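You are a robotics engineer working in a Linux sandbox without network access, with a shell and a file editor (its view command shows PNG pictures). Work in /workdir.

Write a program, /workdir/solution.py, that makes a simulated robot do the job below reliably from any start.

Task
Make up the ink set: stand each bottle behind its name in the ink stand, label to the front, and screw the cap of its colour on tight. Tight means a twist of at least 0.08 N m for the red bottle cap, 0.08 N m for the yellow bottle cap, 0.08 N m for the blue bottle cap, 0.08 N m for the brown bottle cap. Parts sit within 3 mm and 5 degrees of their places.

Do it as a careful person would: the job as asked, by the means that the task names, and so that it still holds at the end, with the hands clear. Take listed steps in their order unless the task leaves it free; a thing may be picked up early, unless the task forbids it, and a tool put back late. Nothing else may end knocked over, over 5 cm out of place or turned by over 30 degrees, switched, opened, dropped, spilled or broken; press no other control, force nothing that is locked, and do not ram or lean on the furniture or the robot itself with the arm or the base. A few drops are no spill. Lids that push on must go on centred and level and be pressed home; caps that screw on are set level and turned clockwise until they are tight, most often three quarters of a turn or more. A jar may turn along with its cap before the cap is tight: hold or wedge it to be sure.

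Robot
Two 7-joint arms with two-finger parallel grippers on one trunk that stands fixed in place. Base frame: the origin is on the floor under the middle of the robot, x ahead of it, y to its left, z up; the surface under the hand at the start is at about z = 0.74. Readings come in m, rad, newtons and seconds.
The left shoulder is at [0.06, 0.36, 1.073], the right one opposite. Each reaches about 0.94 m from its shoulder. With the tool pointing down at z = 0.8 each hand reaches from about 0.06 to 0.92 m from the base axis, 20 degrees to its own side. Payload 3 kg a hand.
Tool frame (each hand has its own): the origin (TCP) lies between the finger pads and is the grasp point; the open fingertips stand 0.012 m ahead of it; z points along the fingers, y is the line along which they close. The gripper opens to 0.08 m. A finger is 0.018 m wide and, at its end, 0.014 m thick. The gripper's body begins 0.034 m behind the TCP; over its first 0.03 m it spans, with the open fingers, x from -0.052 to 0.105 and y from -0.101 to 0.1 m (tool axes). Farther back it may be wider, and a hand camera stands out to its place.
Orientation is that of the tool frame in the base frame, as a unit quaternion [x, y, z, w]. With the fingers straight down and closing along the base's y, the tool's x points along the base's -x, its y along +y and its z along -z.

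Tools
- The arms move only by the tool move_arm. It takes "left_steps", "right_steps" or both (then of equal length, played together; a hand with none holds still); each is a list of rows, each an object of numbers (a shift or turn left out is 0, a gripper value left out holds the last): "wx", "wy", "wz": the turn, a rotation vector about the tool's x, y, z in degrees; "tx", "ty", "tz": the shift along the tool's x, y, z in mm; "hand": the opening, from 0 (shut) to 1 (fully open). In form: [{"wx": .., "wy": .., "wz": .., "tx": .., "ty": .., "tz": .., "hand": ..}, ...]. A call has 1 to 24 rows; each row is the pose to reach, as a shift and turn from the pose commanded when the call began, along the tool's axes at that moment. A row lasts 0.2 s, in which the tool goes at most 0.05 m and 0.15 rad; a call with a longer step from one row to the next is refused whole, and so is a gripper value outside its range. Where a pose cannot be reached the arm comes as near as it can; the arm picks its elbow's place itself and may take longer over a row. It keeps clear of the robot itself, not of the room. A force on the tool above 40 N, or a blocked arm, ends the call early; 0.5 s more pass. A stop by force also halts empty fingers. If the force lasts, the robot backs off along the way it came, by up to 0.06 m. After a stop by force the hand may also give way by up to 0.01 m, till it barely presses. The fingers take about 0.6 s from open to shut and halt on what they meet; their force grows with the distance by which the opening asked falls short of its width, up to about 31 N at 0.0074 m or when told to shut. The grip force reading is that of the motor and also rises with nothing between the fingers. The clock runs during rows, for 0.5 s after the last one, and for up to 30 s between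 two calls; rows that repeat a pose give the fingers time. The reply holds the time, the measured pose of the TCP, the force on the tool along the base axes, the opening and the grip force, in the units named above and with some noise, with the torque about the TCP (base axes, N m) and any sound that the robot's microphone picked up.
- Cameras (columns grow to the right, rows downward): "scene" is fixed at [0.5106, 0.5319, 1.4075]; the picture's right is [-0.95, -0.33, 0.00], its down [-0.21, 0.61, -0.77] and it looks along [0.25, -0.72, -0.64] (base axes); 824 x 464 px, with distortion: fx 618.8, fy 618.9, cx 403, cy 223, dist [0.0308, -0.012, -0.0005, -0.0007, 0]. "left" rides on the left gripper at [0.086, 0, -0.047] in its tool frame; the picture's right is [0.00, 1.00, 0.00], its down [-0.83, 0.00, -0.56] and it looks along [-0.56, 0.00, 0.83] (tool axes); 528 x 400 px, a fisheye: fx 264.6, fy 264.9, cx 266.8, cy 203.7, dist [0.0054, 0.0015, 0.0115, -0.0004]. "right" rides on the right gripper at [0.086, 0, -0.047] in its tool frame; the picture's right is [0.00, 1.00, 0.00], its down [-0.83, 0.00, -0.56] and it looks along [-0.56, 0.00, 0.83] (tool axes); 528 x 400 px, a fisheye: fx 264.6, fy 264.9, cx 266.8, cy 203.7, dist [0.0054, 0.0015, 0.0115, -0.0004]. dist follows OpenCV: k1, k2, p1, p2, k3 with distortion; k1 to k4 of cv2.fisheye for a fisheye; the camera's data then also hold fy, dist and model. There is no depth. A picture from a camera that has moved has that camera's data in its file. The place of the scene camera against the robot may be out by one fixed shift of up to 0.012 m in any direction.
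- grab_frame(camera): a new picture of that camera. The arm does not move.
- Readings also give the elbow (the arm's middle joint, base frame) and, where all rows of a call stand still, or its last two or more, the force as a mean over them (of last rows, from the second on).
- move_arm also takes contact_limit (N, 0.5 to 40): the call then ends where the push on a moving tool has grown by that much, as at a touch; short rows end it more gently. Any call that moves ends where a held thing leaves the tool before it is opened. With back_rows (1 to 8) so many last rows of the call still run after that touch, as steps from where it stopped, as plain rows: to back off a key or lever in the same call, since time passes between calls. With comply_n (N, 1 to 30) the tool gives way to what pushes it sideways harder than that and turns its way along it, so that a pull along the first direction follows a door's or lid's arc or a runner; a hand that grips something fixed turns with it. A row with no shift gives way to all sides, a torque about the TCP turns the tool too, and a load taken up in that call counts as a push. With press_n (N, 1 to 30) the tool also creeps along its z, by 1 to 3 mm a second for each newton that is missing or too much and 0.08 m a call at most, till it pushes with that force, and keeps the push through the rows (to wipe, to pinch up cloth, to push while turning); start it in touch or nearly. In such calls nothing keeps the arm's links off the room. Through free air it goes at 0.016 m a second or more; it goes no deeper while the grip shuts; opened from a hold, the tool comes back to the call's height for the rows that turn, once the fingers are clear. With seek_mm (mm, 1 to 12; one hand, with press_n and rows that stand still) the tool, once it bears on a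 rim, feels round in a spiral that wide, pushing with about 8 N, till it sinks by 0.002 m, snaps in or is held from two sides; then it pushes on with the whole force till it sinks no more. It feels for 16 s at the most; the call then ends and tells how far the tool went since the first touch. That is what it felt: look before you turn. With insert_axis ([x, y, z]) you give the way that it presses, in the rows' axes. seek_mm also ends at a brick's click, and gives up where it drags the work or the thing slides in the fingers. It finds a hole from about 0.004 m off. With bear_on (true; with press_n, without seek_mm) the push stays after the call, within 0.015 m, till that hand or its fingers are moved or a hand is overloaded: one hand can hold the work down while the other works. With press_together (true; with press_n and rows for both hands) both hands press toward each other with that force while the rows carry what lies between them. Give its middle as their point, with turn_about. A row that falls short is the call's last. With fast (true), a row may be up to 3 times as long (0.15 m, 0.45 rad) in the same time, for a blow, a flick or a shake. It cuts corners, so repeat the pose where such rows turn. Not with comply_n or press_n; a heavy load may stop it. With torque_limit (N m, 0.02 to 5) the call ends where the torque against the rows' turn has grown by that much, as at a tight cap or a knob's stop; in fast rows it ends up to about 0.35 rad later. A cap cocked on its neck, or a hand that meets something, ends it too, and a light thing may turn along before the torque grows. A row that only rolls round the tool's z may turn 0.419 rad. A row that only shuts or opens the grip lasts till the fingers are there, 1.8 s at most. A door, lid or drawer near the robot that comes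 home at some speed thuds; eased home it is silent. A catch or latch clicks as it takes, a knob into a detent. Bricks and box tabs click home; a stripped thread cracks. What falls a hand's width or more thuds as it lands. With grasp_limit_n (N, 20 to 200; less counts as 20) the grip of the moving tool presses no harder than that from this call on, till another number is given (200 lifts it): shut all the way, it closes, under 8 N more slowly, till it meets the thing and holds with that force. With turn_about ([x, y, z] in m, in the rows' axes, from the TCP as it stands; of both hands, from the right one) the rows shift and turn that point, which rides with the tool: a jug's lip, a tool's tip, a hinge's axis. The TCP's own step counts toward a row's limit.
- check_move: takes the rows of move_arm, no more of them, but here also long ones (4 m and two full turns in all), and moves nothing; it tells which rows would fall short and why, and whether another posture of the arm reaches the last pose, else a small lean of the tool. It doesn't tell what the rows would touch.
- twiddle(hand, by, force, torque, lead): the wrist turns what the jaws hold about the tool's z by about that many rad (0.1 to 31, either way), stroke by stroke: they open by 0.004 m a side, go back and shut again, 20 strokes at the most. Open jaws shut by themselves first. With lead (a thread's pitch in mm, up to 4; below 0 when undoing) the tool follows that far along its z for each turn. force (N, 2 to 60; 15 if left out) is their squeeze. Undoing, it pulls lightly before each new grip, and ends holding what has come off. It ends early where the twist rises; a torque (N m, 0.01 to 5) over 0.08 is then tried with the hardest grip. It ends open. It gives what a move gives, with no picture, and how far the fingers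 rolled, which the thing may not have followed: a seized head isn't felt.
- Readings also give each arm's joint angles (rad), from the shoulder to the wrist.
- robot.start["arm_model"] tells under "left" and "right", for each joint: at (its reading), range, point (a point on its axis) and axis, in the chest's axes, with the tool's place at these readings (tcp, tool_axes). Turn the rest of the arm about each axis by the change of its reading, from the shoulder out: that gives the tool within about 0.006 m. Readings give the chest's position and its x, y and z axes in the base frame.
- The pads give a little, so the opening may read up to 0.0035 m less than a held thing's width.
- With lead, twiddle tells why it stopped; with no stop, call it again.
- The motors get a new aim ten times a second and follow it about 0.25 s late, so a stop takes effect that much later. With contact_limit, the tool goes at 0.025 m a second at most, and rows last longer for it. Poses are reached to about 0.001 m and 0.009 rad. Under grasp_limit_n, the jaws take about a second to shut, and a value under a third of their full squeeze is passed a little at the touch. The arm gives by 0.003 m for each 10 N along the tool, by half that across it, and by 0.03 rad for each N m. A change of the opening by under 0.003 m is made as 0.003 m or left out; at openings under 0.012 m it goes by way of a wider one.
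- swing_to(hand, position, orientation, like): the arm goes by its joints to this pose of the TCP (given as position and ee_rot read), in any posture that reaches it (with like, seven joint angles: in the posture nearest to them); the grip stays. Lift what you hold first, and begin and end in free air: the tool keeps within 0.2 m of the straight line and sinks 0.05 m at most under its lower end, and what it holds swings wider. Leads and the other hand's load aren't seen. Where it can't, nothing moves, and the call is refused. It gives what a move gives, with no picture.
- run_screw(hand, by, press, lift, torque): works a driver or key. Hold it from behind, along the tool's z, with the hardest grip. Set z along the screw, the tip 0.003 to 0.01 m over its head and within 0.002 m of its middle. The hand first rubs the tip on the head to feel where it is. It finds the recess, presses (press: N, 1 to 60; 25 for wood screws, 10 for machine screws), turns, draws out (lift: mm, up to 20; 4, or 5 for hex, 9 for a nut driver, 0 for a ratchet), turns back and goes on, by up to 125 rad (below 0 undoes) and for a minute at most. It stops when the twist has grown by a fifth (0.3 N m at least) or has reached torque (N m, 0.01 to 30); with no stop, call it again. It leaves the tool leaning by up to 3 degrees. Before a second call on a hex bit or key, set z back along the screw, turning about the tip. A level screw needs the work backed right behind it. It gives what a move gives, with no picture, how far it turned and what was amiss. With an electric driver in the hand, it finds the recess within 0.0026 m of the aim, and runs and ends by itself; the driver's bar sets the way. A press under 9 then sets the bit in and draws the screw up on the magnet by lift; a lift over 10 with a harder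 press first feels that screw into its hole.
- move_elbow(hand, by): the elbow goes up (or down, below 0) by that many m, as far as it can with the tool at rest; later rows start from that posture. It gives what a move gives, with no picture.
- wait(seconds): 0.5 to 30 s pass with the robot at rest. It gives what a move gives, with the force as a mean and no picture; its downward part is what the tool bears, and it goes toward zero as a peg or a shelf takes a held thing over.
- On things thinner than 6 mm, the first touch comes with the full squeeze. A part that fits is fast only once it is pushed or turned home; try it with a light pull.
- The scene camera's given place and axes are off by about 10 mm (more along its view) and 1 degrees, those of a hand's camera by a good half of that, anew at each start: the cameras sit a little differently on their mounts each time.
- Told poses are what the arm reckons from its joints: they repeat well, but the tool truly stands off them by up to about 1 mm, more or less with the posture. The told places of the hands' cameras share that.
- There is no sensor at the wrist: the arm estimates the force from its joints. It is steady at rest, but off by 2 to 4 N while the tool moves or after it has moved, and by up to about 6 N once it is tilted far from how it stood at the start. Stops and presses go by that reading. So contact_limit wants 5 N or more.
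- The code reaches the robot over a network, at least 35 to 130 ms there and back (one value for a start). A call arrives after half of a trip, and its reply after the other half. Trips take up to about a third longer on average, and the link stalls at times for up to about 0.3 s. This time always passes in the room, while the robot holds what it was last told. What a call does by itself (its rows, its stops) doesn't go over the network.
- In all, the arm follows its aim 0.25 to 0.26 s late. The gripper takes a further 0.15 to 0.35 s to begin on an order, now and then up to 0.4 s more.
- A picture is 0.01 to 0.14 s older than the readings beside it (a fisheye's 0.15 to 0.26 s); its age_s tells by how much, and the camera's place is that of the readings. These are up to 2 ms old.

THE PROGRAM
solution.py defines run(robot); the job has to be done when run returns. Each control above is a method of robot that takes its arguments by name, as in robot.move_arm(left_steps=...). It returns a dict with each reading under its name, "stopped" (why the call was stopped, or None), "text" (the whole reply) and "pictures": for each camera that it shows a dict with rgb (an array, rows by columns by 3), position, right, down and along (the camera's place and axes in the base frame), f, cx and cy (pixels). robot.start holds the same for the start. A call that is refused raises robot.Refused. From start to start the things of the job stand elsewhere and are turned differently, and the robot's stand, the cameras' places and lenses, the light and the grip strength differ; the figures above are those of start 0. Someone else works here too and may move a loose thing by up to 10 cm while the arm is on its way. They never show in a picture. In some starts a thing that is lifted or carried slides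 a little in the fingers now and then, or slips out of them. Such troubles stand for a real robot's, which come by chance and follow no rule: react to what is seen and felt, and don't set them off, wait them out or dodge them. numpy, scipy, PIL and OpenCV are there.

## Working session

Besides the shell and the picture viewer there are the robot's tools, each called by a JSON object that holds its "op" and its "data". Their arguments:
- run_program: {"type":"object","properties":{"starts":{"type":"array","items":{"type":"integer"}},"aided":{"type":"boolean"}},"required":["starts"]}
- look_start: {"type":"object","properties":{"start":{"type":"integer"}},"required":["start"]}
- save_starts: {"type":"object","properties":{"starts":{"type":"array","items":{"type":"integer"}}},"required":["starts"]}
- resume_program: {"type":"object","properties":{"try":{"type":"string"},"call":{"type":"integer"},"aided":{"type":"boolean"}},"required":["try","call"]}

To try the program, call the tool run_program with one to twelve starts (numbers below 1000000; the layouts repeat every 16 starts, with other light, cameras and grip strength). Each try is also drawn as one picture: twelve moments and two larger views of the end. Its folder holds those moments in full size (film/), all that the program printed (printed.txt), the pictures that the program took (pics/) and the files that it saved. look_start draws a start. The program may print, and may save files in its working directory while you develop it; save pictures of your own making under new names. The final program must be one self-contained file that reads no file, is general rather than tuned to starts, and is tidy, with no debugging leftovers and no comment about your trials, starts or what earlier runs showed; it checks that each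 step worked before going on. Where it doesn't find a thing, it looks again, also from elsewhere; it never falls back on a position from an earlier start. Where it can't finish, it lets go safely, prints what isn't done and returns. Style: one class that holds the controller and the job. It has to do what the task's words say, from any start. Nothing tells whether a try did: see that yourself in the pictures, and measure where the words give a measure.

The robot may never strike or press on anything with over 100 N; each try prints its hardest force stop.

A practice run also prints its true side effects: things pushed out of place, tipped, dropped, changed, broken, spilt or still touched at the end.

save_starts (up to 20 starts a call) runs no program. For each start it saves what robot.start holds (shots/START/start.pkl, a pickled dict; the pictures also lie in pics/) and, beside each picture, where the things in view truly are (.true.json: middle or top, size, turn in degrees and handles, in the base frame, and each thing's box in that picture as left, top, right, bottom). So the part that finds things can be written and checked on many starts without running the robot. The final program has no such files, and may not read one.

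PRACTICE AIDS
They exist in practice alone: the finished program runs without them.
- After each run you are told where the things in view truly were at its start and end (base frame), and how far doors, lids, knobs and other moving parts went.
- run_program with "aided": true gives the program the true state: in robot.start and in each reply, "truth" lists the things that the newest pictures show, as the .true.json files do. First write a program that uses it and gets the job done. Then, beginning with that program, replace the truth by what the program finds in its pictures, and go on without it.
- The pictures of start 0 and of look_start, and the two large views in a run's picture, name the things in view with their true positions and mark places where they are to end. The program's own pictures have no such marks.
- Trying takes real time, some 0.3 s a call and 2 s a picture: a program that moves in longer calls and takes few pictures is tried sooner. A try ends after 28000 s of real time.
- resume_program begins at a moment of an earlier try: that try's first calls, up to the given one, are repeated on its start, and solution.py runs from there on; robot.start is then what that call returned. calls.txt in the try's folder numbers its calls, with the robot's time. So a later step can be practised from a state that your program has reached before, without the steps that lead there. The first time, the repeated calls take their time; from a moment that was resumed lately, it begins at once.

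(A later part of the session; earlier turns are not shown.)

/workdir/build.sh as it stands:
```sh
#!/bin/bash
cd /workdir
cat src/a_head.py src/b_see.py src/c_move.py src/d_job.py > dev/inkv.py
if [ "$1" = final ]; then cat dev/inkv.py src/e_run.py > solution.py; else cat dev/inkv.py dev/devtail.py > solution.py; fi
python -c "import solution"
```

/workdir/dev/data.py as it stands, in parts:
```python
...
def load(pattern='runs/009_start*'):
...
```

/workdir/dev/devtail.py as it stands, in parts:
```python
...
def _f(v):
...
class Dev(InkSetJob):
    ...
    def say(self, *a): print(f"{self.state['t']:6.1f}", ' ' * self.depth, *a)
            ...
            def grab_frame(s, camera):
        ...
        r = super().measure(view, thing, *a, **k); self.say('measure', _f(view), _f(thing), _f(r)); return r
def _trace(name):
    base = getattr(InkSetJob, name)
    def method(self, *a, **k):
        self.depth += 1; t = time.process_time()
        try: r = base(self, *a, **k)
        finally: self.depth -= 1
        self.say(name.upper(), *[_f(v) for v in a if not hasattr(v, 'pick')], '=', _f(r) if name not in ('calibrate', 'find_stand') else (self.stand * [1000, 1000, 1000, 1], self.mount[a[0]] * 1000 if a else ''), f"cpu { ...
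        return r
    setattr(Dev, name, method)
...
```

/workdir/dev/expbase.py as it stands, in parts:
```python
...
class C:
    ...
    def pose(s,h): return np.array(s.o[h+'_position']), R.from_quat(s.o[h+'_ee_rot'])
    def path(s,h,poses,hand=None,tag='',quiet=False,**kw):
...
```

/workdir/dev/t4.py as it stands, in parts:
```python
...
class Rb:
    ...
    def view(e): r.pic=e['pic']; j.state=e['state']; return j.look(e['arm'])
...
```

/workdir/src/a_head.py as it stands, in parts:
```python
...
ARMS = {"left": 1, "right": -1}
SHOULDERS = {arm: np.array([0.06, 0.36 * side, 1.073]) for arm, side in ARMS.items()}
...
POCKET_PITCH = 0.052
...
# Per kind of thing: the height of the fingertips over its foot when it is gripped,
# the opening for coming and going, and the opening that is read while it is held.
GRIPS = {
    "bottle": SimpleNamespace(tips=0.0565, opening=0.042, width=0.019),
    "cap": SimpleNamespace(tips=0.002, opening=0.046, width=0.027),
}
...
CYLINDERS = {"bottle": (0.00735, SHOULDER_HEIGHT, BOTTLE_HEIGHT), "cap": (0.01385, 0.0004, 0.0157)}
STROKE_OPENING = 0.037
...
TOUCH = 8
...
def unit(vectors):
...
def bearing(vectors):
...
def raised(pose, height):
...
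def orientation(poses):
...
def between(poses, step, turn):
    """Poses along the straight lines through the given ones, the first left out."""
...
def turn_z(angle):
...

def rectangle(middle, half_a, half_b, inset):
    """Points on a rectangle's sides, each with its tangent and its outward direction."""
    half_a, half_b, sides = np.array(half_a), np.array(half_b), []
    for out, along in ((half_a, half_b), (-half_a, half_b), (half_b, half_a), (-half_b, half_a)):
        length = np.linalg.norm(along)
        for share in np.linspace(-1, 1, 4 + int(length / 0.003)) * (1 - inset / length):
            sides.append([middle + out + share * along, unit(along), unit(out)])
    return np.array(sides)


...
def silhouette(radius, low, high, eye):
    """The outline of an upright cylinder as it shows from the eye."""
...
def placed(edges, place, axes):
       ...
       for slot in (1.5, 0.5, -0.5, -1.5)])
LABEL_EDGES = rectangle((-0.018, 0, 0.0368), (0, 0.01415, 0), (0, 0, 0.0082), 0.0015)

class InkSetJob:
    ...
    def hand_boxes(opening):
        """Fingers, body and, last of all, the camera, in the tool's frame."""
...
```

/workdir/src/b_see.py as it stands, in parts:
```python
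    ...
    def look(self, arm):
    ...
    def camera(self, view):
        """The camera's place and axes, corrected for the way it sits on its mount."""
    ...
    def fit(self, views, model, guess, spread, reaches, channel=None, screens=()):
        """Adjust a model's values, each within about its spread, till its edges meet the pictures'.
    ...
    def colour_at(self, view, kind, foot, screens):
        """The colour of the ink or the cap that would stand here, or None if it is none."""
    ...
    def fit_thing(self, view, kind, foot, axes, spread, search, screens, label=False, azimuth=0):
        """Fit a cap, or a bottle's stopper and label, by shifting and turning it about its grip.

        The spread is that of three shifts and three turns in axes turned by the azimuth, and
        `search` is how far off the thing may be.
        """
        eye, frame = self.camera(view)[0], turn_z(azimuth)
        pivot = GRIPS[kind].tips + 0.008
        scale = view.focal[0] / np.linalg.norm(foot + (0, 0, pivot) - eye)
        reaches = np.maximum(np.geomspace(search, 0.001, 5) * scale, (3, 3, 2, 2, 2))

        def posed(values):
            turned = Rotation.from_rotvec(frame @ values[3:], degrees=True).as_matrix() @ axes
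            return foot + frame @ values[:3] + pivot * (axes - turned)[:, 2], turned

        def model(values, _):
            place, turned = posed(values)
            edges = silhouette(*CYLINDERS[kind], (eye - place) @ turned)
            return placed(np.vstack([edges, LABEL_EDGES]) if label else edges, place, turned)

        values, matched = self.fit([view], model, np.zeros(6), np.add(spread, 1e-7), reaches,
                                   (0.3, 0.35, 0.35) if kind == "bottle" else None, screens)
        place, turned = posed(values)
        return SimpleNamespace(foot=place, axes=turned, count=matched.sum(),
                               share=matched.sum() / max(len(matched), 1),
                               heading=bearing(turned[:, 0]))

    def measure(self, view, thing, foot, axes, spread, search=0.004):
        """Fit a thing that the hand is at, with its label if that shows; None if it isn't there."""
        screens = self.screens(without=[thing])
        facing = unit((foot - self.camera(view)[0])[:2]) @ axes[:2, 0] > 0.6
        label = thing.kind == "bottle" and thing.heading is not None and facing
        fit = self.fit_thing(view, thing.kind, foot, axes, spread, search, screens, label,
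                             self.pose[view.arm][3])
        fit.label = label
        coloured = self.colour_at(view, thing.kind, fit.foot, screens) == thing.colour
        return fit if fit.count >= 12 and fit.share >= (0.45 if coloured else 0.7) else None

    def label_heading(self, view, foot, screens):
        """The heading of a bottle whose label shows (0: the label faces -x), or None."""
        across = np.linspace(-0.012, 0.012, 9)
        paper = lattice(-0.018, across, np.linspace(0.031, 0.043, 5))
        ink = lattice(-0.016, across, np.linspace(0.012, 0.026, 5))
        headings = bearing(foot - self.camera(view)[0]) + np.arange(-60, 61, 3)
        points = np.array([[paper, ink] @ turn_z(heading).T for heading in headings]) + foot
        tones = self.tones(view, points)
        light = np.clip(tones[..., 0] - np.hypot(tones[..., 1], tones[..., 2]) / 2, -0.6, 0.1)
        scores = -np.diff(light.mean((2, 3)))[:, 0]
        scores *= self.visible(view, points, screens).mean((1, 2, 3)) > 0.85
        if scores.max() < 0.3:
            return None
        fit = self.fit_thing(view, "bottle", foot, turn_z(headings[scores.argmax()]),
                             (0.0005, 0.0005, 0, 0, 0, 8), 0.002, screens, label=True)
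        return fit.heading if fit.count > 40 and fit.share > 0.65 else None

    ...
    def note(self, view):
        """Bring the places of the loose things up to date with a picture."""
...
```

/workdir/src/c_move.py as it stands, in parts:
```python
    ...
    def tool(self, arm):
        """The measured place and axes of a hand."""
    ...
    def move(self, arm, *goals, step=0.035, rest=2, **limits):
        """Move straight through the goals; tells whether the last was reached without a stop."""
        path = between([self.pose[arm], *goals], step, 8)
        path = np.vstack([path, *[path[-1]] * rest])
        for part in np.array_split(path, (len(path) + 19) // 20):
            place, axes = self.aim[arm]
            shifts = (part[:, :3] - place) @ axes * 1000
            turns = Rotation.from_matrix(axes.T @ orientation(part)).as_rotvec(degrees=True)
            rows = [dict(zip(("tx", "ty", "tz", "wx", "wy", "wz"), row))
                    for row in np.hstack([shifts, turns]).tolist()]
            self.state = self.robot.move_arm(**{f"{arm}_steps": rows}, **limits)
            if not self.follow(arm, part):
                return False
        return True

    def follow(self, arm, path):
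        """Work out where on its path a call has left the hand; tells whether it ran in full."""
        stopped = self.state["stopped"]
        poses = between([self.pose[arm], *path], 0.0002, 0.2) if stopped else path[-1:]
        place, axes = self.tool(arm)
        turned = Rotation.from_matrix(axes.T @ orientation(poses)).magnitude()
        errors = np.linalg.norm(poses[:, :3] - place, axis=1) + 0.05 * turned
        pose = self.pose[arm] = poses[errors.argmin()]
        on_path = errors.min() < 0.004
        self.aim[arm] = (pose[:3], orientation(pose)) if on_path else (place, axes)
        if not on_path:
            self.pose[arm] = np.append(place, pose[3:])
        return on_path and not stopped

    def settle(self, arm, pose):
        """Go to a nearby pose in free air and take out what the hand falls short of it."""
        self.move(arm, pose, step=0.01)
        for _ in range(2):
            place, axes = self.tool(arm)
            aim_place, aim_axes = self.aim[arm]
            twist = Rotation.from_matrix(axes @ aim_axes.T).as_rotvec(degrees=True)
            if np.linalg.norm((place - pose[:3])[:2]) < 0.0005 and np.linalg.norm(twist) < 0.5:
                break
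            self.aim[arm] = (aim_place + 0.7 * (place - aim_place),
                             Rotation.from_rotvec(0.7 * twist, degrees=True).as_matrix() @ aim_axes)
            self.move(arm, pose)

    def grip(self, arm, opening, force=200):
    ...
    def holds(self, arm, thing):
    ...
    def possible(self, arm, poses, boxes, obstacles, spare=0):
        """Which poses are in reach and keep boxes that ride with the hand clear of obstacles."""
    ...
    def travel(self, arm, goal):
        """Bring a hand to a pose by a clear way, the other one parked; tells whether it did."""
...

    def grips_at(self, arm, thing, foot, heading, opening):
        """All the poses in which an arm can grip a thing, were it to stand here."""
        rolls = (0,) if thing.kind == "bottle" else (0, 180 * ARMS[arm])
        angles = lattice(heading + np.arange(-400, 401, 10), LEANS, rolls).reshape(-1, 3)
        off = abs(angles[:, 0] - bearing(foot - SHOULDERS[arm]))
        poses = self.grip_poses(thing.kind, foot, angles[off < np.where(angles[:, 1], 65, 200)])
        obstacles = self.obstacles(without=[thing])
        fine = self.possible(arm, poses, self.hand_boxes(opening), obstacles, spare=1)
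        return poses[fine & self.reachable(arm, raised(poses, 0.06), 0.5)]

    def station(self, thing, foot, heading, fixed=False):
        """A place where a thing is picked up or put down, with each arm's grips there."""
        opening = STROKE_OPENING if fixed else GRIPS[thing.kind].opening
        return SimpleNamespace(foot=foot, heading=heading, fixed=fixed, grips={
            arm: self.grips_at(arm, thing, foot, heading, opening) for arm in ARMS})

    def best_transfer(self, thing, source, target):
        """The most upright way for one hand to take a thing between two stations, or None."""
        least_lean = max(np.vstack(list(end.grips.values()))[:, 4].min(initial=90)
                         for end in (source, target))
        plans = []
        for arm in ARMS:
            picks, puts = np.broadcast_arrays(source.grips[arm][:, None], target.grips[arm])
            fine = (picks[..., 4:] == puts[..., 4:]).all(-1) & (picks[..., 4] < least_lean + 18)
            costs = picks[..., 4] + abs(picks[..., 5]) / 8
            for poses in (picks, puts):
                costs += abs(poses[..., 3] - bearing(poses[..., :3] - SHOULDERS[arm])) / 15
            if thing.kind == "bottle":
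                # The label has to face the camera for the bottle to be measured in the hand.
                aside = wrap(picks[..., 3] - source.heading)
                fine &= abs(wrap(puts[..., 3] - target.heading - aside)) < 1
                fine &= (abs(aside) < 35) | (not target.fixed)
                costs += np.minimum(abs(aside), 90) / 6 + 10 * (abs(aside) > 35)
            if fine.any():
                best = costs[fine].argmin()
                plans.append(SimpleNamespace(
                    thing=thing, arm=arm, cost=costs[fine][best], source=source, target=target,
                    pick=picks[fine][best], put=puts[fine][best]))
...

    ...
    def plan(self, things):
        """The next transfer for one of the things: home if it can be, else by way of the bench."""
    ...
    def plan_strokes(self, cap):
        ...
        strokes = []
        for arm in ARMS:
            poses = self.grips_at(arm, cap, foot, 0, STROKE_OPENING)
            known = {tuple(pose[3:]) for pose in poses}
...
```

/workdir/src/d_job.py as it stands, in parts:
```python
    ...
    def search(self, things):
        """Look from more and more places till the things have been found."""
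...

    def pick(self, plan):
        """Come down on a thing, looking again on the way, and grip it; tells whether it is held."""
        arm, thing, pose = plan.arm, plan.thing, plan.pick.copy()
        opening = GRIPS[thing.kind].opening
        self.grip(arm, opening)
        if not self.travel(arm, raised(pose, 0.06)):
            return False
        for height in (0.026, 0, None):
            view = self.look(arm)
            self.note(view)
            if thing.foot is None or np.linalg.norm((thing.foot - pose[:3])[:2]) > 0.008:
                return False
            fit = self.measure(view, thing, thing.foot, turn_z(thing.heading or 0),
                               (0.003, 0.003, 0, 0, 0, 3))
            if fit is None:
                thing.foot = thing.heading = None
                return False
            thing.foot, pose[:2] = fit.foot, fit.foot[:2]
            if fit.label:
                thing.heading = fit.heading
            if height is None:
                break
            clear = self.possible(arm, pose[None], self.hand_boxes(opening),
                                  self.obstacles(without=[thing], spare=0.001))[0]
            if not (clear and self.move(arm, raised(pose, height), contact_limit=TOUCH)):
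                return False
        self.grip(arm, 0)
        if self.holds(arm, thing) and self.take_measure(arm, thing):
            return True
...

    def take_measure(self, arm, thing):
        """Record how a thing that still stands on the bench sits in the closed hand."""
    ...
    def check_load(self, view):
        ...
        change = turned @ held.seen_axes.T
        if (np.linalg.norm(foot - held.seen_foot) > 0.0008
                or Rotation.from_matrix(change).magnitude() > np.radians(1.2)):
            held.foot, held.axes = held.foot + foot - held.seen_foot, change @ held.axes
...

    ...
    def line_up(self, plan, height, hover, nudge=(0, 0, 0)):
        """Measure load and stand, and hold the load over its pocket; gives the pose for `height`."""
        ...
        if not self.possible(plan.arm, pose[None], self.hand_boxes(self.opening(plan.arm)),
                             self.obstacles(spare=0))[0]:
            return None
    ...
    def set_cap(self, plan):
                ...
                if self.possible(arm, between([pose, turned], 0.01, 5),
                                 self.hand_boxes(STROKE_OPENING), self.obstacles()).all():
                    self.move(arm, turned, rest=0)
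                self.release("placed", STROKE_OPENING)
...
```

```bash
cd /workdir && python - <<'EOF'
import re
def sub(path, old, new, count=1):
    s=open(path).read(); assert s.count(old)>=1, (path, old[:60]); open(path,'w').write(s.replace(old,new,count))
# label-only model
sub('src/b_see.py','''        """Fit a cap, or a bottle's stopper and label, by shifting and turning it about its grip.''','''        """Fit a cap, or a bottle's stopper or label, by shifting and turning it about its grip.''')
sub('src/b_see.py','''            edges = silhouette(*CYLINDERS[kind], (eye - place) @ turned)
            return placed(np.vstack([edges, LABEL_EDGES]) if label else edges, place, turned)''','''            edges = LABEL_EDGES if label else silhouette(*CYLINDERS[kind], (eye - place) @ turned)
            return placed(edges, place, turned)''')
sub('src/b_see.py','''        return fit.heading if fit.count > 40 and fit.share > 0.65 else None''','''        return fit.heading if fit.count > 24 and fit.share > 0.65 else None''')
sub('src/a_head.py','''def rectangle(middle, half_a, half_b, inset):''','''def rectangle(middle, half_a, half_b, inset, step=0.003):''')
sub('src/a_head.py','''4 + int(length / 0.003))''','''4 + int(length / step))''')
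sub('src/a_head.py','''(0, 0, 0.0082), 0.0015)''','''(0, 0, 0.0082), 0.0015, 0.0015)''')
# aim tracking
sub('src/c_move.py','''            if not self.follow(arm, part):
                return False
        return True
''','''            if not self.follow(arm, part):
                return False
        if rest:
            self.trim(arm)
        return True
''')
sub('src/c_move.py','''    def settle(self, arm, pose):
        """Go to a nearby pose in free air and take out what the hand falls short of it."""
        self.move(arm, pose, step=0.01)
        for _ in range(2):
            place, axes = self.tool(arm)
            aim_place, aim_axes = self.aim[arm]
            twist = Rotation.from_matrix(axes @ aim_axes.T).as_rotvec(degrees=True)
            if np.linalg.norm((place - pose[:3])[:2]) < 0.0005 and np.linalg.norm(twist) < 0.5:
                break
            self.aim[arm] = (aim_place + 0.7 * (place - aim_place),
                             Rotation.from_rotvec(0.7 * twist, degrees=True).as_matrix() @ aim_axes)
            self.move(arm, pose)
''','''    def shortfall(self, arm, axes_wanted):
        """The turn from the wanted axes to those of the hand, as a rotation vector."""
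        return Rotation.from_matrix(self.tool(arm)[1] @ axes_wanted.T).as_rotvec(degrees=True)

    def trim(self, arm):
        """Have the next move make up for most of what a hand at rest in free air is off its aim."""
        place, axes = self.aim[arm]
        turn = Rotation.from_rotvec(0.6 * self.shortfall(arm, axes), degrees=True).as_matrix()
        self.aim[arm] = (place + 0.6 * (self.tool(arm)[0] - place), turn @ axes)

    def settle(self, arm, pose):
        """Go to a nearby pose in free air as exactly as the arm can."""
        for _ in range(3):
            self.move(arm, pose, step=0.01)
            if (np.linalg.norm((self.tool(arm)[0] - pose[:3])[:2]) < 0.0005
                    and np.linalg.norm(self.shortfall(arm, orientation(pose))) < 0.5):
                break
''')
# own bottle is no obstacle at home
sub('src/c_move.py','''    def grips_at(self, arm, thing, foot, heading, opening):
        """All the poses in which an arm can grip a thing, were it to stand here."""''','''    def around_home(self, thing):
        """The obstacles for a hand at a thing in its place, where its own bottle is none."""
        return self.obstacles(without=[thing, self.things["bottle", thing.colour]], spare=0)

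    def grips_at(self, arm, thing, foot, heading, at_home):
        """All the poses in which an arm can grip a thing, were it to stand here."""
        opening = STROKE_OPENING if at_home else GRIPS[thing.kind].opening
        obstacles = self.around_home(thing) if at_home else self.obstacles(without=[thing])''')
sub('src/c_move.py','''        obstacles = self.obstacles(without=[thing])
        fine = self.possible(arm, poses, self.hand_boxes(opening), obstacles, spare=1)''','''        fine = self.possible(arm, poses, self.hand_boxes(opening), obstacles, spare=1)''')
sub('src/c_move.py','''        opening = STROKE_OPENING if fixed else GRIPS[thing.kind].opening
        return SimpleNamespace(foot=foot, heading=heading, fixed=fixed, grips={
            arm: self.grips_at(arm, thing, foot, heading, opening) for arm in ARMS})''','''        return SimpleNamespace(foot=foot, heading=heading, fixed=fixed, grips={
            arm: self.grips_at(arm, thing, foot, heading, fixed) for arm in ARMS})''')
sub('src/c_move.py','''self.grips_at(arm, cap, foot, 0, STROKE_OPENING)''','''self.grips_at(arm, cap, foot, 0, at_home=True)''')
sub('src/c_move.py','''                costs += abs(poses[..., 3] - bearing(poses[..., :3] - SHOULDERS[arm])) / 15
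''','''                costs += abs(poses[..., 3] - bearing(poses[..., :3] - SHOULDERS[arm])) / 15
                costs += 40 * np.maximum(-ARMS[arm] * poses[..., 1], 0)
''')
sub('src/d_job.py','''                             self.obstacles(spare=0))[0]:''','''                             self.around_home(plan.thing))[0]:''')
sub('src/d_job.py','''                                 self.hand_boxes(STROKE_OPENING), self.obstacles()).all():''','''                                 self.hand_boxes(STROKE_OPENING),
                                 self.around_home(plan.thing)).all():''')
sub('src/d_job.py','''        if (np.linalg.norm(foot - held.seen_foot) > 0.0008
                or Rotation.from_matrix(change).magnitude() > np.radians(1.2)):''','''        noise = GRIPS[held.thing.kind].noise
        if (np.linalg.norm(foot - held.seen_foot) > 0.0007 * noise
                or Rotation.from_matrix(change).magnitude() > np.radians(noise)):''')
sub('src/a_head.py','''# the opening for coming and going, and the opening that is read while it is held.''','''# the opening for coming and going, the opening that is read while it is held,
# and the degrees by which its tilt in the hand is misjudged at most.''')
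sub('src/a_head.py','''width=0.019)''','''width=0.019, noise=1)''')
sub('src/a_head.py','''width=0.027)''','''width=0.027, noise=3)''')
# dev: truth at hover
sub('dev/devtail.py','''def _trace(name):''','''    def line_up(self, plan, *a, **k):
        r = super().line_up(plan, *a, **k)
        if r is not None and 'truth' in self.robot.start:
            T = {t['name']: t for t in self.robot.grab_frame(camera=plan.arm)['truth']}
            self.T = {**getattr(self, 'T', {}), **T}
            st = [t for n, t in self.T.items() if n.startswith('ink stand')]
            me = [t for n, t in T.items() if n.startswith(plan.thing.colour) and ('cap' in n) == (plan.thing.kind == 'cap')]
            if st and me:
                c = np.array(st[0]['centre'])[:2] + (0, self.slots[plan.thing.colour] * POCKET_PITCH)
                self.say('TRUE OFFSET', _f(plan.thing), plan.arm, _f(r), (np.array(me[0]['centre'])[:2] - c) * 1000, me[0]['yaw'], me[0]['tilt'], 'z', me[0]['centre'][2])
            else: self.say('TRUE ?', list(T))
        return r
def _trace(name):''')
EOF
cat dev/t4.py | head -60; python - <<'EOF'
import pickle
L=pickle.load(open('/workdir/runs/009_start32/log.pkl','rb'))
print([ (t['name'],t['centre']) for t in L[0][1]['truth']]); print(L[0][1]['truth'][0])
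EOF
```

```text
import sys,time; sys.path.insert(0,'dev')
from data import *; from inkv import *
np.set_printoptions(precision=1,suppress=True,linewidth=200)
D=load()
NAME={('bottle','red'):'madder',('bottle','yellow'):'weld',('bottle','blue'):'woad',('bottle','brown'):'walnut',**{('cap',c):c for c in COLOURS}}
class Rb:
    def grab_frame(s,camera): return {'pictures':{camera:s.pic}}
def setup(L):
    r=Rb(); r.start=L[0]['state']; j=InkSetJob(r)
    def view(e): r.pic=e['pic']; j.state=e['state']; return j.look(e['arm'])
    over=[view(e) for e in L[:2]]
    j.stand=max((j.search_stand(v) for v in over),key=lambda m:m[0])[1]
    j.stand[:2]=np.array(L[-1]['truth']['ink stand']['centre'][:2])+0.003
    for arm in ARMS:
        cal=[view(e) for e in L if e['arm']==arm and e['tag']=='cal']
        st,m=j.fit_stand(cal,np.append(j.stand,np.zeros(6)),[.005,.005,.0005,2]+[.005]*3+[.012]*3,(16,12,8,6,4,3,2,2))
        j.stand=st; j.stand[2]=STAND_TOP
    over=[view(e) for e in L[:2]]
    j.read_tags(cal); j.locate_leaflet(over)
    return j,view
if __name__=='__main__':
  for s,L in D.items():
    t0=time.time(); j,view=setup(L)
    T=L[-1]['truth']; lf=T['ink set leaflet']; R=turn_z(lf['yaw']+90); c=np.array(lf['centre'])-R[:,0]*lf['size'][1]/2
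    b=j.leaflet[0]; foot=b[0]-b[3]-b[1]*(13/17)
    print(s,list(j.slots),'leaflet err',((foot-c)@R)[:2]*1000,'yaw',round(np.degrees(np.arctan2(b[1][1],b[1][0]))),lf['yaw']+90,'t',round(time.time()-t0,1))
    t0=time.time()
    for i,e in enumerate(L):
        v=view(e); out=''
        fb=j.sight_bottles(v); before={k:t.foot for k,t in j.things.items()}; j.note(v); fc=j.sight_caps(v)
        for k,t in j.things.items():
            tr=[b for n,b in e['truth'].items() if n.startswith(NAME[k])]
            tr=tr[0] if tr else [b for n,b in T.items() if n.startswith(NAME[k])][0]
            f=(fb if k[0]=='bottle' else fc).get(k[1])
            if f is None: txt='LOST' if before[k] is not None and t.foot is None else '.'
            else:
                txt='%.1f'%(np.linalg.norm(f[:2]-tr['centre'][:2])*1000)
                if k[0]=='bottle':
                    h=j.label_heading(v,f,j.screens(without=[t]))
                    if h is not None: txt+='/%d'%wrap(h-tr['yaw']-90)
            out+=' %8s'%txt
        if len(sys.argv)>1 and str(s) in sys.argv[1:]: print('  %2d %-13s'%(i,e['tag']),out)
    print('   time/view',round((time.time()-t0)/len(L),2))
[('madder ink bottle', [0.744, 0.178, 0.775]), ('weld ink bottle', [0.694, -0.018, 0.775]), ('woad ink bottle', [0.675, 0.059, 0.775]), ('walnut ink bottle', [0.821, 0.181, 0.775]), ('red bottle cap', [0.698, -0.299, 0.748]), ('yellow bottle cap', [0.702, -0.152, 0.748]), ('blue bottle cap', [0.78, -0.23, 0.748]), ('brown bottle cap', [0.753, -0.144, 0.748]), ('brush yoke', [0.72, 0.37, 0.745]), ('pine brush head', [0.85, 0.278, 0.786]), ('hemp brush head', [0.85, 0.319, 0.786]), ('flax brush head', [0.85, 0.36, 0.786]), ('heather brush head', [0.85, 0.401, 0.786]), ('grooved cheek', [0.66, -0.735, 0.75]), ('ink stand', [0.83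, -0.07, 0.754]), ('rush brush head', [0.85, 0.442, 0.786])]
{'name': 'madder ink bottle', 'centre': [0.744, 0.178, 0.775], 'size': [0.036, 0.036, 0.07], 'yaw': -94.0, 'tilt': 0, 'foot_top_z': [0.74, 0.81]}
```

```bash
cd /workdir && cat > dev/ed.py <<'EOF'
def sub(path, old, new, count=1):
    s=open(path).read(); assert s.count(old)>=1, (path, old[:70]); open(path,'w').write(s.replace(old,new,count))
def method(path, name, new):
    """replace a whole method by name"""
    import re
    s=open(path).read()
    m=re.search(r'(    @staticmethod\n)?    def '+name+r'\(.*?(?=\n    (?:def |@staticmethod|# -----)|\Z)', s, re.S)
    assert m, name
    open(path,'w').write(s[:m.start()]+new.strip('\n')+'\n'+s[m.end():] if new.strip() else s[:m.start()]+s[m.end()+1:])
EOF
python - <<'EOF'
import sys; sys.path.insert(0,'/workdir/dev')
from ed import *
method('src/b_see.py','measure','''
    def measure(self, view, thing, foot, axes, spread, search=0.004):
        """Measure a thing that the hand is at; None if it isn't there.

        The hand shades a bottle's stopper, so a bottle is measured by its label. With the label
        turned away, only the colour of its ink is checked.
        """
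        screens = self.screens(without=[thing])
        bottle = thing.kind == "bottle"
        if bottle and unit((foot - self.camera(view)[0])[:2]) @ axes[:2, 0] < 0.6:
            there = self.colour_at(view, thing.kind, foot, screens) == thing.colour
            return SimpleNamespace(foot=foot, axes=axes, heading=thing.heading) if there else None
        fit = self.fit_thing(view, thing.kind, foot, axes, spread, search, screens, bottle,
                             self.pose[view.arm][3])
        coloured = self.colour_at(view, thing.kind, fit.foot, screens) == thing.colour
        return fit if fit.count >= 12 and fit.share >= (0.55 if coloured else 0.8) else None
''')
sub('src/b_see.py','''                               heading=bearing(turned[:, 0]))''','''                               heading=bearing(turned[:, 0]) if kind == "bottle" else None)''')
method('src/d_job.py','pick','''
    def pick(self, plan):
        """Come down on a thing, looking again on the way, and grip it; tells whether it is held."""
        arm, thing, pose = plan.arm, plan.thing, plan.pick.copy()
        opening = GRIPS[thing.kind].opening
        self.grip(arm, opening)
        if not self.travel(arm, raised(pose, 0.06)):
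            return False
        self.note(self.look(arm))
        for height in (0.026, 0):
            if thing.foot is None or np.linalg.norm((thing.foot - pose[:3])[:2]) > 0.008:
                return False
            pose[:2] = thing.foot[:2]
            clear = self.possible(arm, pose[None], self.hand_boxes(opening),
                                  self.obstacles(without=[thing], spare=0.001))[0]
            if not (clear and self.move(arm, raised(pose, height), contact_limit=TOUCH)):
                return False
            if height:
                fit = self.measure(self.look(arm), thing, thing.foot, turn_z(thing.heading or 0),
                                   (0.003, 0.003, 0, 0, 0, 4))
                thing.foot, thing.heading = (fit.foot, fit.heading) if fit else (None, None)
        self.grip(arm, 0)
        if self.holds(arm, thing) and self.take_measure(arm, thing):
            return True
        self.grip(arm, opening)
        thing.foot = thing.heading = None
        return False
''')
method('src/c_move.py','follow','''
    def follow(self, arm, path):
        """Work out where on its path a call has left the hand; tells whether it ran in full."""
        stopped = self.state["stopped"]
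        poses = between([self.pose[arm], *path], 0.0002, 0.2) if stopped else path[-1:]
        place, axes = self.tool(arm)
        turned = Rotation.from_matrix(axes.T @ orientation(poses)).magnitude()
        errors = np.linalg.norm(poses[:, :3] - place, axis=1) + 0.05 * turned
        pose = poses[errors.argmin()]
        if stopped or errors.min() > 0.005:
            self.pose[arm], self.aim[arm] = np.append(place, pose[3:]), (place, axes)
            return False
        self.pose[arm], self.aim[arm] = pose, (pose[:3], orientation(pose))
        return True
''')
sub('dev/devtail.py',"""n.startswith(plan.thing.colour) and ('cap' in n) == (plan.thing.kind == 'cap')]""","""n.startswith(plan.thing.colour if plan.thing.kind == 'cap' else dict(red='madder', yellow='weld', blue='woad', brown='walnut')[plan.thing.colour])]""")
sub('dev/devtail.py',"""        if hasattr(v, 'share'): return f"fit({v.foot*1000} h{v.heading:.1f} tilt{np.degrees(v.axes[:2,2])} n{v.count} {v.share:.2f}{' L' if getattr(v,'label',0) else ''})\"""","""        if hasattr(v, 'share'): return f"fit({v.foot*1000} h{v.heading or 0:.1f} tilt{np.degrees(v.axes[:2,2])} n{v.count} {v.share:.2f})\"""")
EOF
./build.sh && sed -n '/def measure/,/def label_heading/p' src/b_see.py | head -30; cat dev/t5.py | head -50
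```

```text
    def measure(self, view, thing, foot, axes, spread, search=0.004):
        """Measure a thing that the hand is at; None if it isn't there.

        The hand shades a bottle's stopper, so a bottle is measured by its label. With the label
        turned away, only the colour of its ink is checked.
        """
        screens = self.screens(without=[thing])
        bottle = thing.kind == "bottle"
        if bottle and unit((foot - self.camera(view)[0])[:2]) @ axes[:2, 0] < 0.6:
            there = self.colour_at(view, thing.kind, foot, screens) == thing.colour
            return SimpleNamespace(foot=foot, axes=axes, heading=thing.heading) if there else None
        fit = self.fit_thing(view, thing.kind, foot, axes, spread, search, screens, bottle,
                             self.pose[view.arm][3])
        coloured = self.colour_at(view, thing.kind, fit.foot, screens) == thing.colour
        return fit if fit.count >= 12 and fit.share >= (0.55 if coloured else 0.8) else None

    def label_heading(self, view, foot, screens):
import sys,time; sys.path.insert(0,'dev')
from t4 import *
from PIL import Image, ImageDraw
np.set_printoptions(precision=2,suppress=True,linewidth=200)
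tiles=[]; tot=0; lab=[0,0]; errs=[]; tv=[]
for s,L in D.items():
    j,view=setup(L)
    for i,e in enumerate(L):
        TR={}
        def reset():
            for k,t in j.things.items():
                tr=[b for n,b in e['truth'].items() if n.startswith(NAME[k])] or [b for n,b in L[-1]['truth'].items() if n.startswith(NAME[k])]
                t.foot=np.array([*tr[0]['centre'][:2],BENCH]); t.heading=tr[0]['yaw']+90; TR[k]=(t.foot,t.heading); t.seen_from=np.inf
        reset(); v=view(e); eye=j.camera(v)[0]
        VIS={k:j.in_sight(v,k[0],t.foot,j.screens(without=[t])) and np.linalg.norm(t.foot-eye)<0.28 and j.visible(v,t.foot+lattice((-0.014, 0.014), (-0.014, 0.014), 0.008),j.screens(without=[t])).all() for k,t in j.things.items()}
        for mode in ['track','search']:
            reset()
            for t in j.things.values():
                t.heading=None
                t.foot=None if mode=='search' else t.foot+[*np.random.default_rng(i).normal(0,.001,2),0]
            t0=time.time(); j.note(v); tv.append(time.time()-t0)
            for k,t in j.things.items():
                f=t.foot; tf,th=TR[k]; d=np.linalg.norm(tf-eye); vis=VIS[k]; tot+=vis; bad=None
                if f is None and vis: bad='miss'
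                elif f is not None and np.linalg.norm(f-tf)>0.003+0.012*d: bad='wrong %.0f'%(1000*np.linalg.norm(f-tf))
                elif f is not None and d<0.2 and t.seen_from<1: errs.append(np.linalg.norm(f-tf)*1000)
                if k[0]=='bottle' and f is not None and not bad and mode=='track':
                    h=t.heading; face=abs(wrap(np.degrees(np.arctan2(*(f-eye)[1::-1]))-th))
                    if h is not None and abs(wrap(h-th))>4: bad='heading %d'%wrap(h-th)
                    if face<45 and vis:
                        lab[0]+=1; lab[1]+=h is not None
                        if h is None: bad='nolabel %d'%face
                if bad:
                    p=tf if f is None else f; sc=j.screens(without=[t])
                    fit=j.fit_thing(v,k[0],p,np.eye(3),(.003,.003,0,0,0,0),.004,sc)
                    print(len(tiles),mode,s,i,e['tag'],*k,bad,'d%.2f'%d,'n',fit.count,'sh%.2f'%fit.share,j.colour_at(v,k[0],p,sc))
                    px=j.project(v,p+(0,0,.04 if k[0]=='bottle' else .008)); im=Image.fromarray(e['pic']['rgb']).crop((int(px[0])-70,int(px[1])-70,int(px[0])+70,int(px[1])+70)).rotate(180)
                    ImageDraw.Draw(im).text((2,2),str(len(tiles)),fill=(0,255,0)); tiles.append(im)
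print(tot,lab,np.percentile(errs,[50,90,100]),np.mean(tv[::2]),np.mean(tv[1::2]))
W=Image.new('RGB',(1400,140*((len(tiles)+9)//10)))
for k,im in enumerate(tiles): W.paste(im,(140*(k%10),140*(k//10)))
W.save('pics/m.png')
```

```bash
cd /workdir && python dev/t5.py | grep -v "search" | tail -30
```

```text
0 track 32 8 high weld bottle blue nolabel 30 d0.19 n 36 sh1.00 blue
1 track 34 8 high weld bottle brown nolabel 6 d0.19 n 36 sh1.00 brown
4 track 35 3 cal bottle yellow nolabel 10 d0.21 n 28 sh0.78 yellow
12 track 39 3 cal bottle yellow nolabel 0 d0.21 n 36 sh1.00 yellow
870 [73, 69] [0.95 1.63 3.56] 0.05498563097073482 0.2089860221514335
```

{"op": "run_program", "data": {"starts": [17,18], "aided": true}}

```text
start 17: the program ran to its end; ended at 707 s after 482 calls; force stops 0; side effects: none; picture: runs/012_start17/film.png
truly, at the start (base frame, m): madder ink bottle middle [0.656, 0.204, 0.775], turned -70.0 degrees; weld ink bottle middle [0.659, 0.025, 0.775], turned -104.0 degrees; woad ink bottle middle [0.635, 0.12, 0.775], turned -73.0 degrees; walnut ink bottle middle [0.712, 0.109, 0.775], turned -77.0 degrees; red bottle cap middle [0.55, -0.241, 0.748], turned -66.0 degrees; yellow bottle cap middle [0.622, -0.162, 0.748], turned -98.0 degrees; blue bottle cap middle [0.709, -0.253, 0.748], turned -107.0 degrees; brown bottle cap middle [0.661, -0.208, 0.748], turned -91.0 degrees; pine brush head middle [0.75, 0.278, 0.786], turned -90.0 degrees; hemp brush head middle [0.75, 0.319, 0.786], turned -90.0 degrees; brush yoke middle [0.62, 0.37, 0.745], turned -87.0 degrees; flax brush head middle [0.75, 0.36, 0.786], turned -90.0 degrees; heather brush head middle [0.75, 0.401, 0.786], turned -90.0 degrees; ink stand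 middle [0.73, -0.07, 0.754], turned -90.0 degrees; rush brush head middle [0.75, 0.442, 0.786], turned -90.0 degrees; ink set leaflet middle [0.893, -0.029, 0.873], turned -94.0 degrees
truly, at the end (base frame, m): madder ink bottle middle [0.731, 0.008, 0.783], turned -89.0 degrees; weld ink bottle middle [0.73, -0.044, 0.783], turned -90.0 degrees; woad ink bottle middle [0.731, -0.097, 0.783], turned -90.0 degrees; walnut ink bottle middle [0.73, -0.148, 0.783], turned -89.0 degrees; red bottle cap middle [0.731, 0.008, 0.816], turned -128.0 degrees; yellow bottle cap middle [0.73, -0.044, 0.819], turned -108.0 degrees; blue bottle cap middle [0.731, -0.097, 0.813], turned -128.0 degrees; brown bottle cap middle [0.73, -0.148, 0.818], turned 80.0 degrees; brush yoke middle [0.62, 0.37, 0.745], turned -87.0 degrees; rush brush head middle [0.75, 0.442, 0.786], turned -90.0 degrees; heather brush head middle [0.75, 0.401, 0.786], turned -90.0 degrees; flax brush head middle [0.75, 0.36, 0.786], turned -90.0 degrees; hemp brush head middle [0.75, 0.319, 0.786], turned -90.0 degrees; grooved cheek middle [0.56, -0.735, 0.75], turned -90.0 degrees; mould divider middle [0.69, -0.665, 0.75], turned -87.0 degrees; grooved cheek middle [0.608, -0.735, 0.75], turned 90.0 degrees
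{'SLID': 0, 'DROPPED': 0, 'NO ROUTE': 8, 'NOT SEEN': 0, 'PICK = False': 2, 'LOOK_FROM': 38, 'LOWER': 9} Not done: the red cap is not screwed on tight; the yellow cap is not screwed on tight; the brown cap is not screwed on tight

start 18: the program ran to its end; ended at 737 s after 456 calls; force stops 0; side effects: none; picture: runs/012_start18/film.png
truly, at the start (base frame, m): madder ink bottle middle [0.769, 0.318, 0.775], turned -76.0 degrees; weld ink bottle middle [0.738, 0.098, 0.775], turned 107.0 degrees; woad ink bottle middle [0.647, 0.09, 0.775], turned -112.0 degrees; walnut ink bottle middle [0.67, 0.167, 0.775], turned -23.0 degrees; red bottle cap middle [0.664, -0.126, 0.748], turned -110.0 degrees; yellow bottle cap middle [0.671, 0.001, 0.748], turned 108.0 degrees; blue bottle cap middle [0.822, -0.198, 0.748], turned -55.0 degrees; brown bottle cap middle [0.741, -0.054, 0.748], turned -122.0 degrees; brush yoke middle [0.72, 0.47, 0.745], turned -87.0 degrees; pine brush head middle [0.85, 0.378, 0.786], turned -90.0 degrees; hemp brush head middle [0.85, 0.419, 0.786], turned -90.0 degrees; ink stand middle [0.83, 0.03, 0.754], turned -90.0 degrees; flax brush head middle [0.85, 0.46, 0.786], turned -90.0 degrees; heather brush head middle [0.85, 0.501, 0.786], turned -90.0 degrees
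truly, at the end (base frame, m): madder ink bottle middle [0.83, 0.109, 0.783], turned -89.0 degrees; weld ink bottle middle [0.831, 0.057, 0.783], turned -89.0 degrees; woad ink bottle middle [0.831, 0.004, 0.783], turned -90.0 degrees; walnut ink bottle middle [0.831, -0.047, 0.783], turned -89.0 degrees; red bottle cap middle [0.83, 0.109, 0.814], turned 49.0 degrees; yellow bottle cap middle [0.831, 0.057, 0.813], turned 129.0 degrees; blue bottle cap middle [0.831, 0.004, 0.819], turned -35.0 degrees; brown bottle cap middle [0.831, -0.047, 0.813], turned -121.0 degrees; ink set leaflet middle [1.008, 0.049, 0.873], turned -100.0 degrees; ink stand middle [0.831, 0.031, 0.754], turned -90.0 degrees; pine brush head middle [0.85, 0.378, 0.786], turned -90.0 degrees; grooved cheek middle [0.66, -0.635, 0.75], turned -90.0 degrees; hemp brush head middle [0.85, 0.419, 0.786], turned -90.0 degrees; grooved cheek middle [0.708, -0.635, 0.75], turned 90.0 degrees; flax brush head middle [0.85, 0.46, 0.786], turned -90.0 degrees; mould divider middle [0.79, -0.565, 0.75], turned -87.0 degrees
{'SLID': 0, 'DROPPED': 0, 'NO ROUTE': 8, 'NOT SEEN': 0, 'PICK = False': 1, 'LOOK_FROM': 7, 'LOWER': 9} Not done: the blue cap is not screwed on tight
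```

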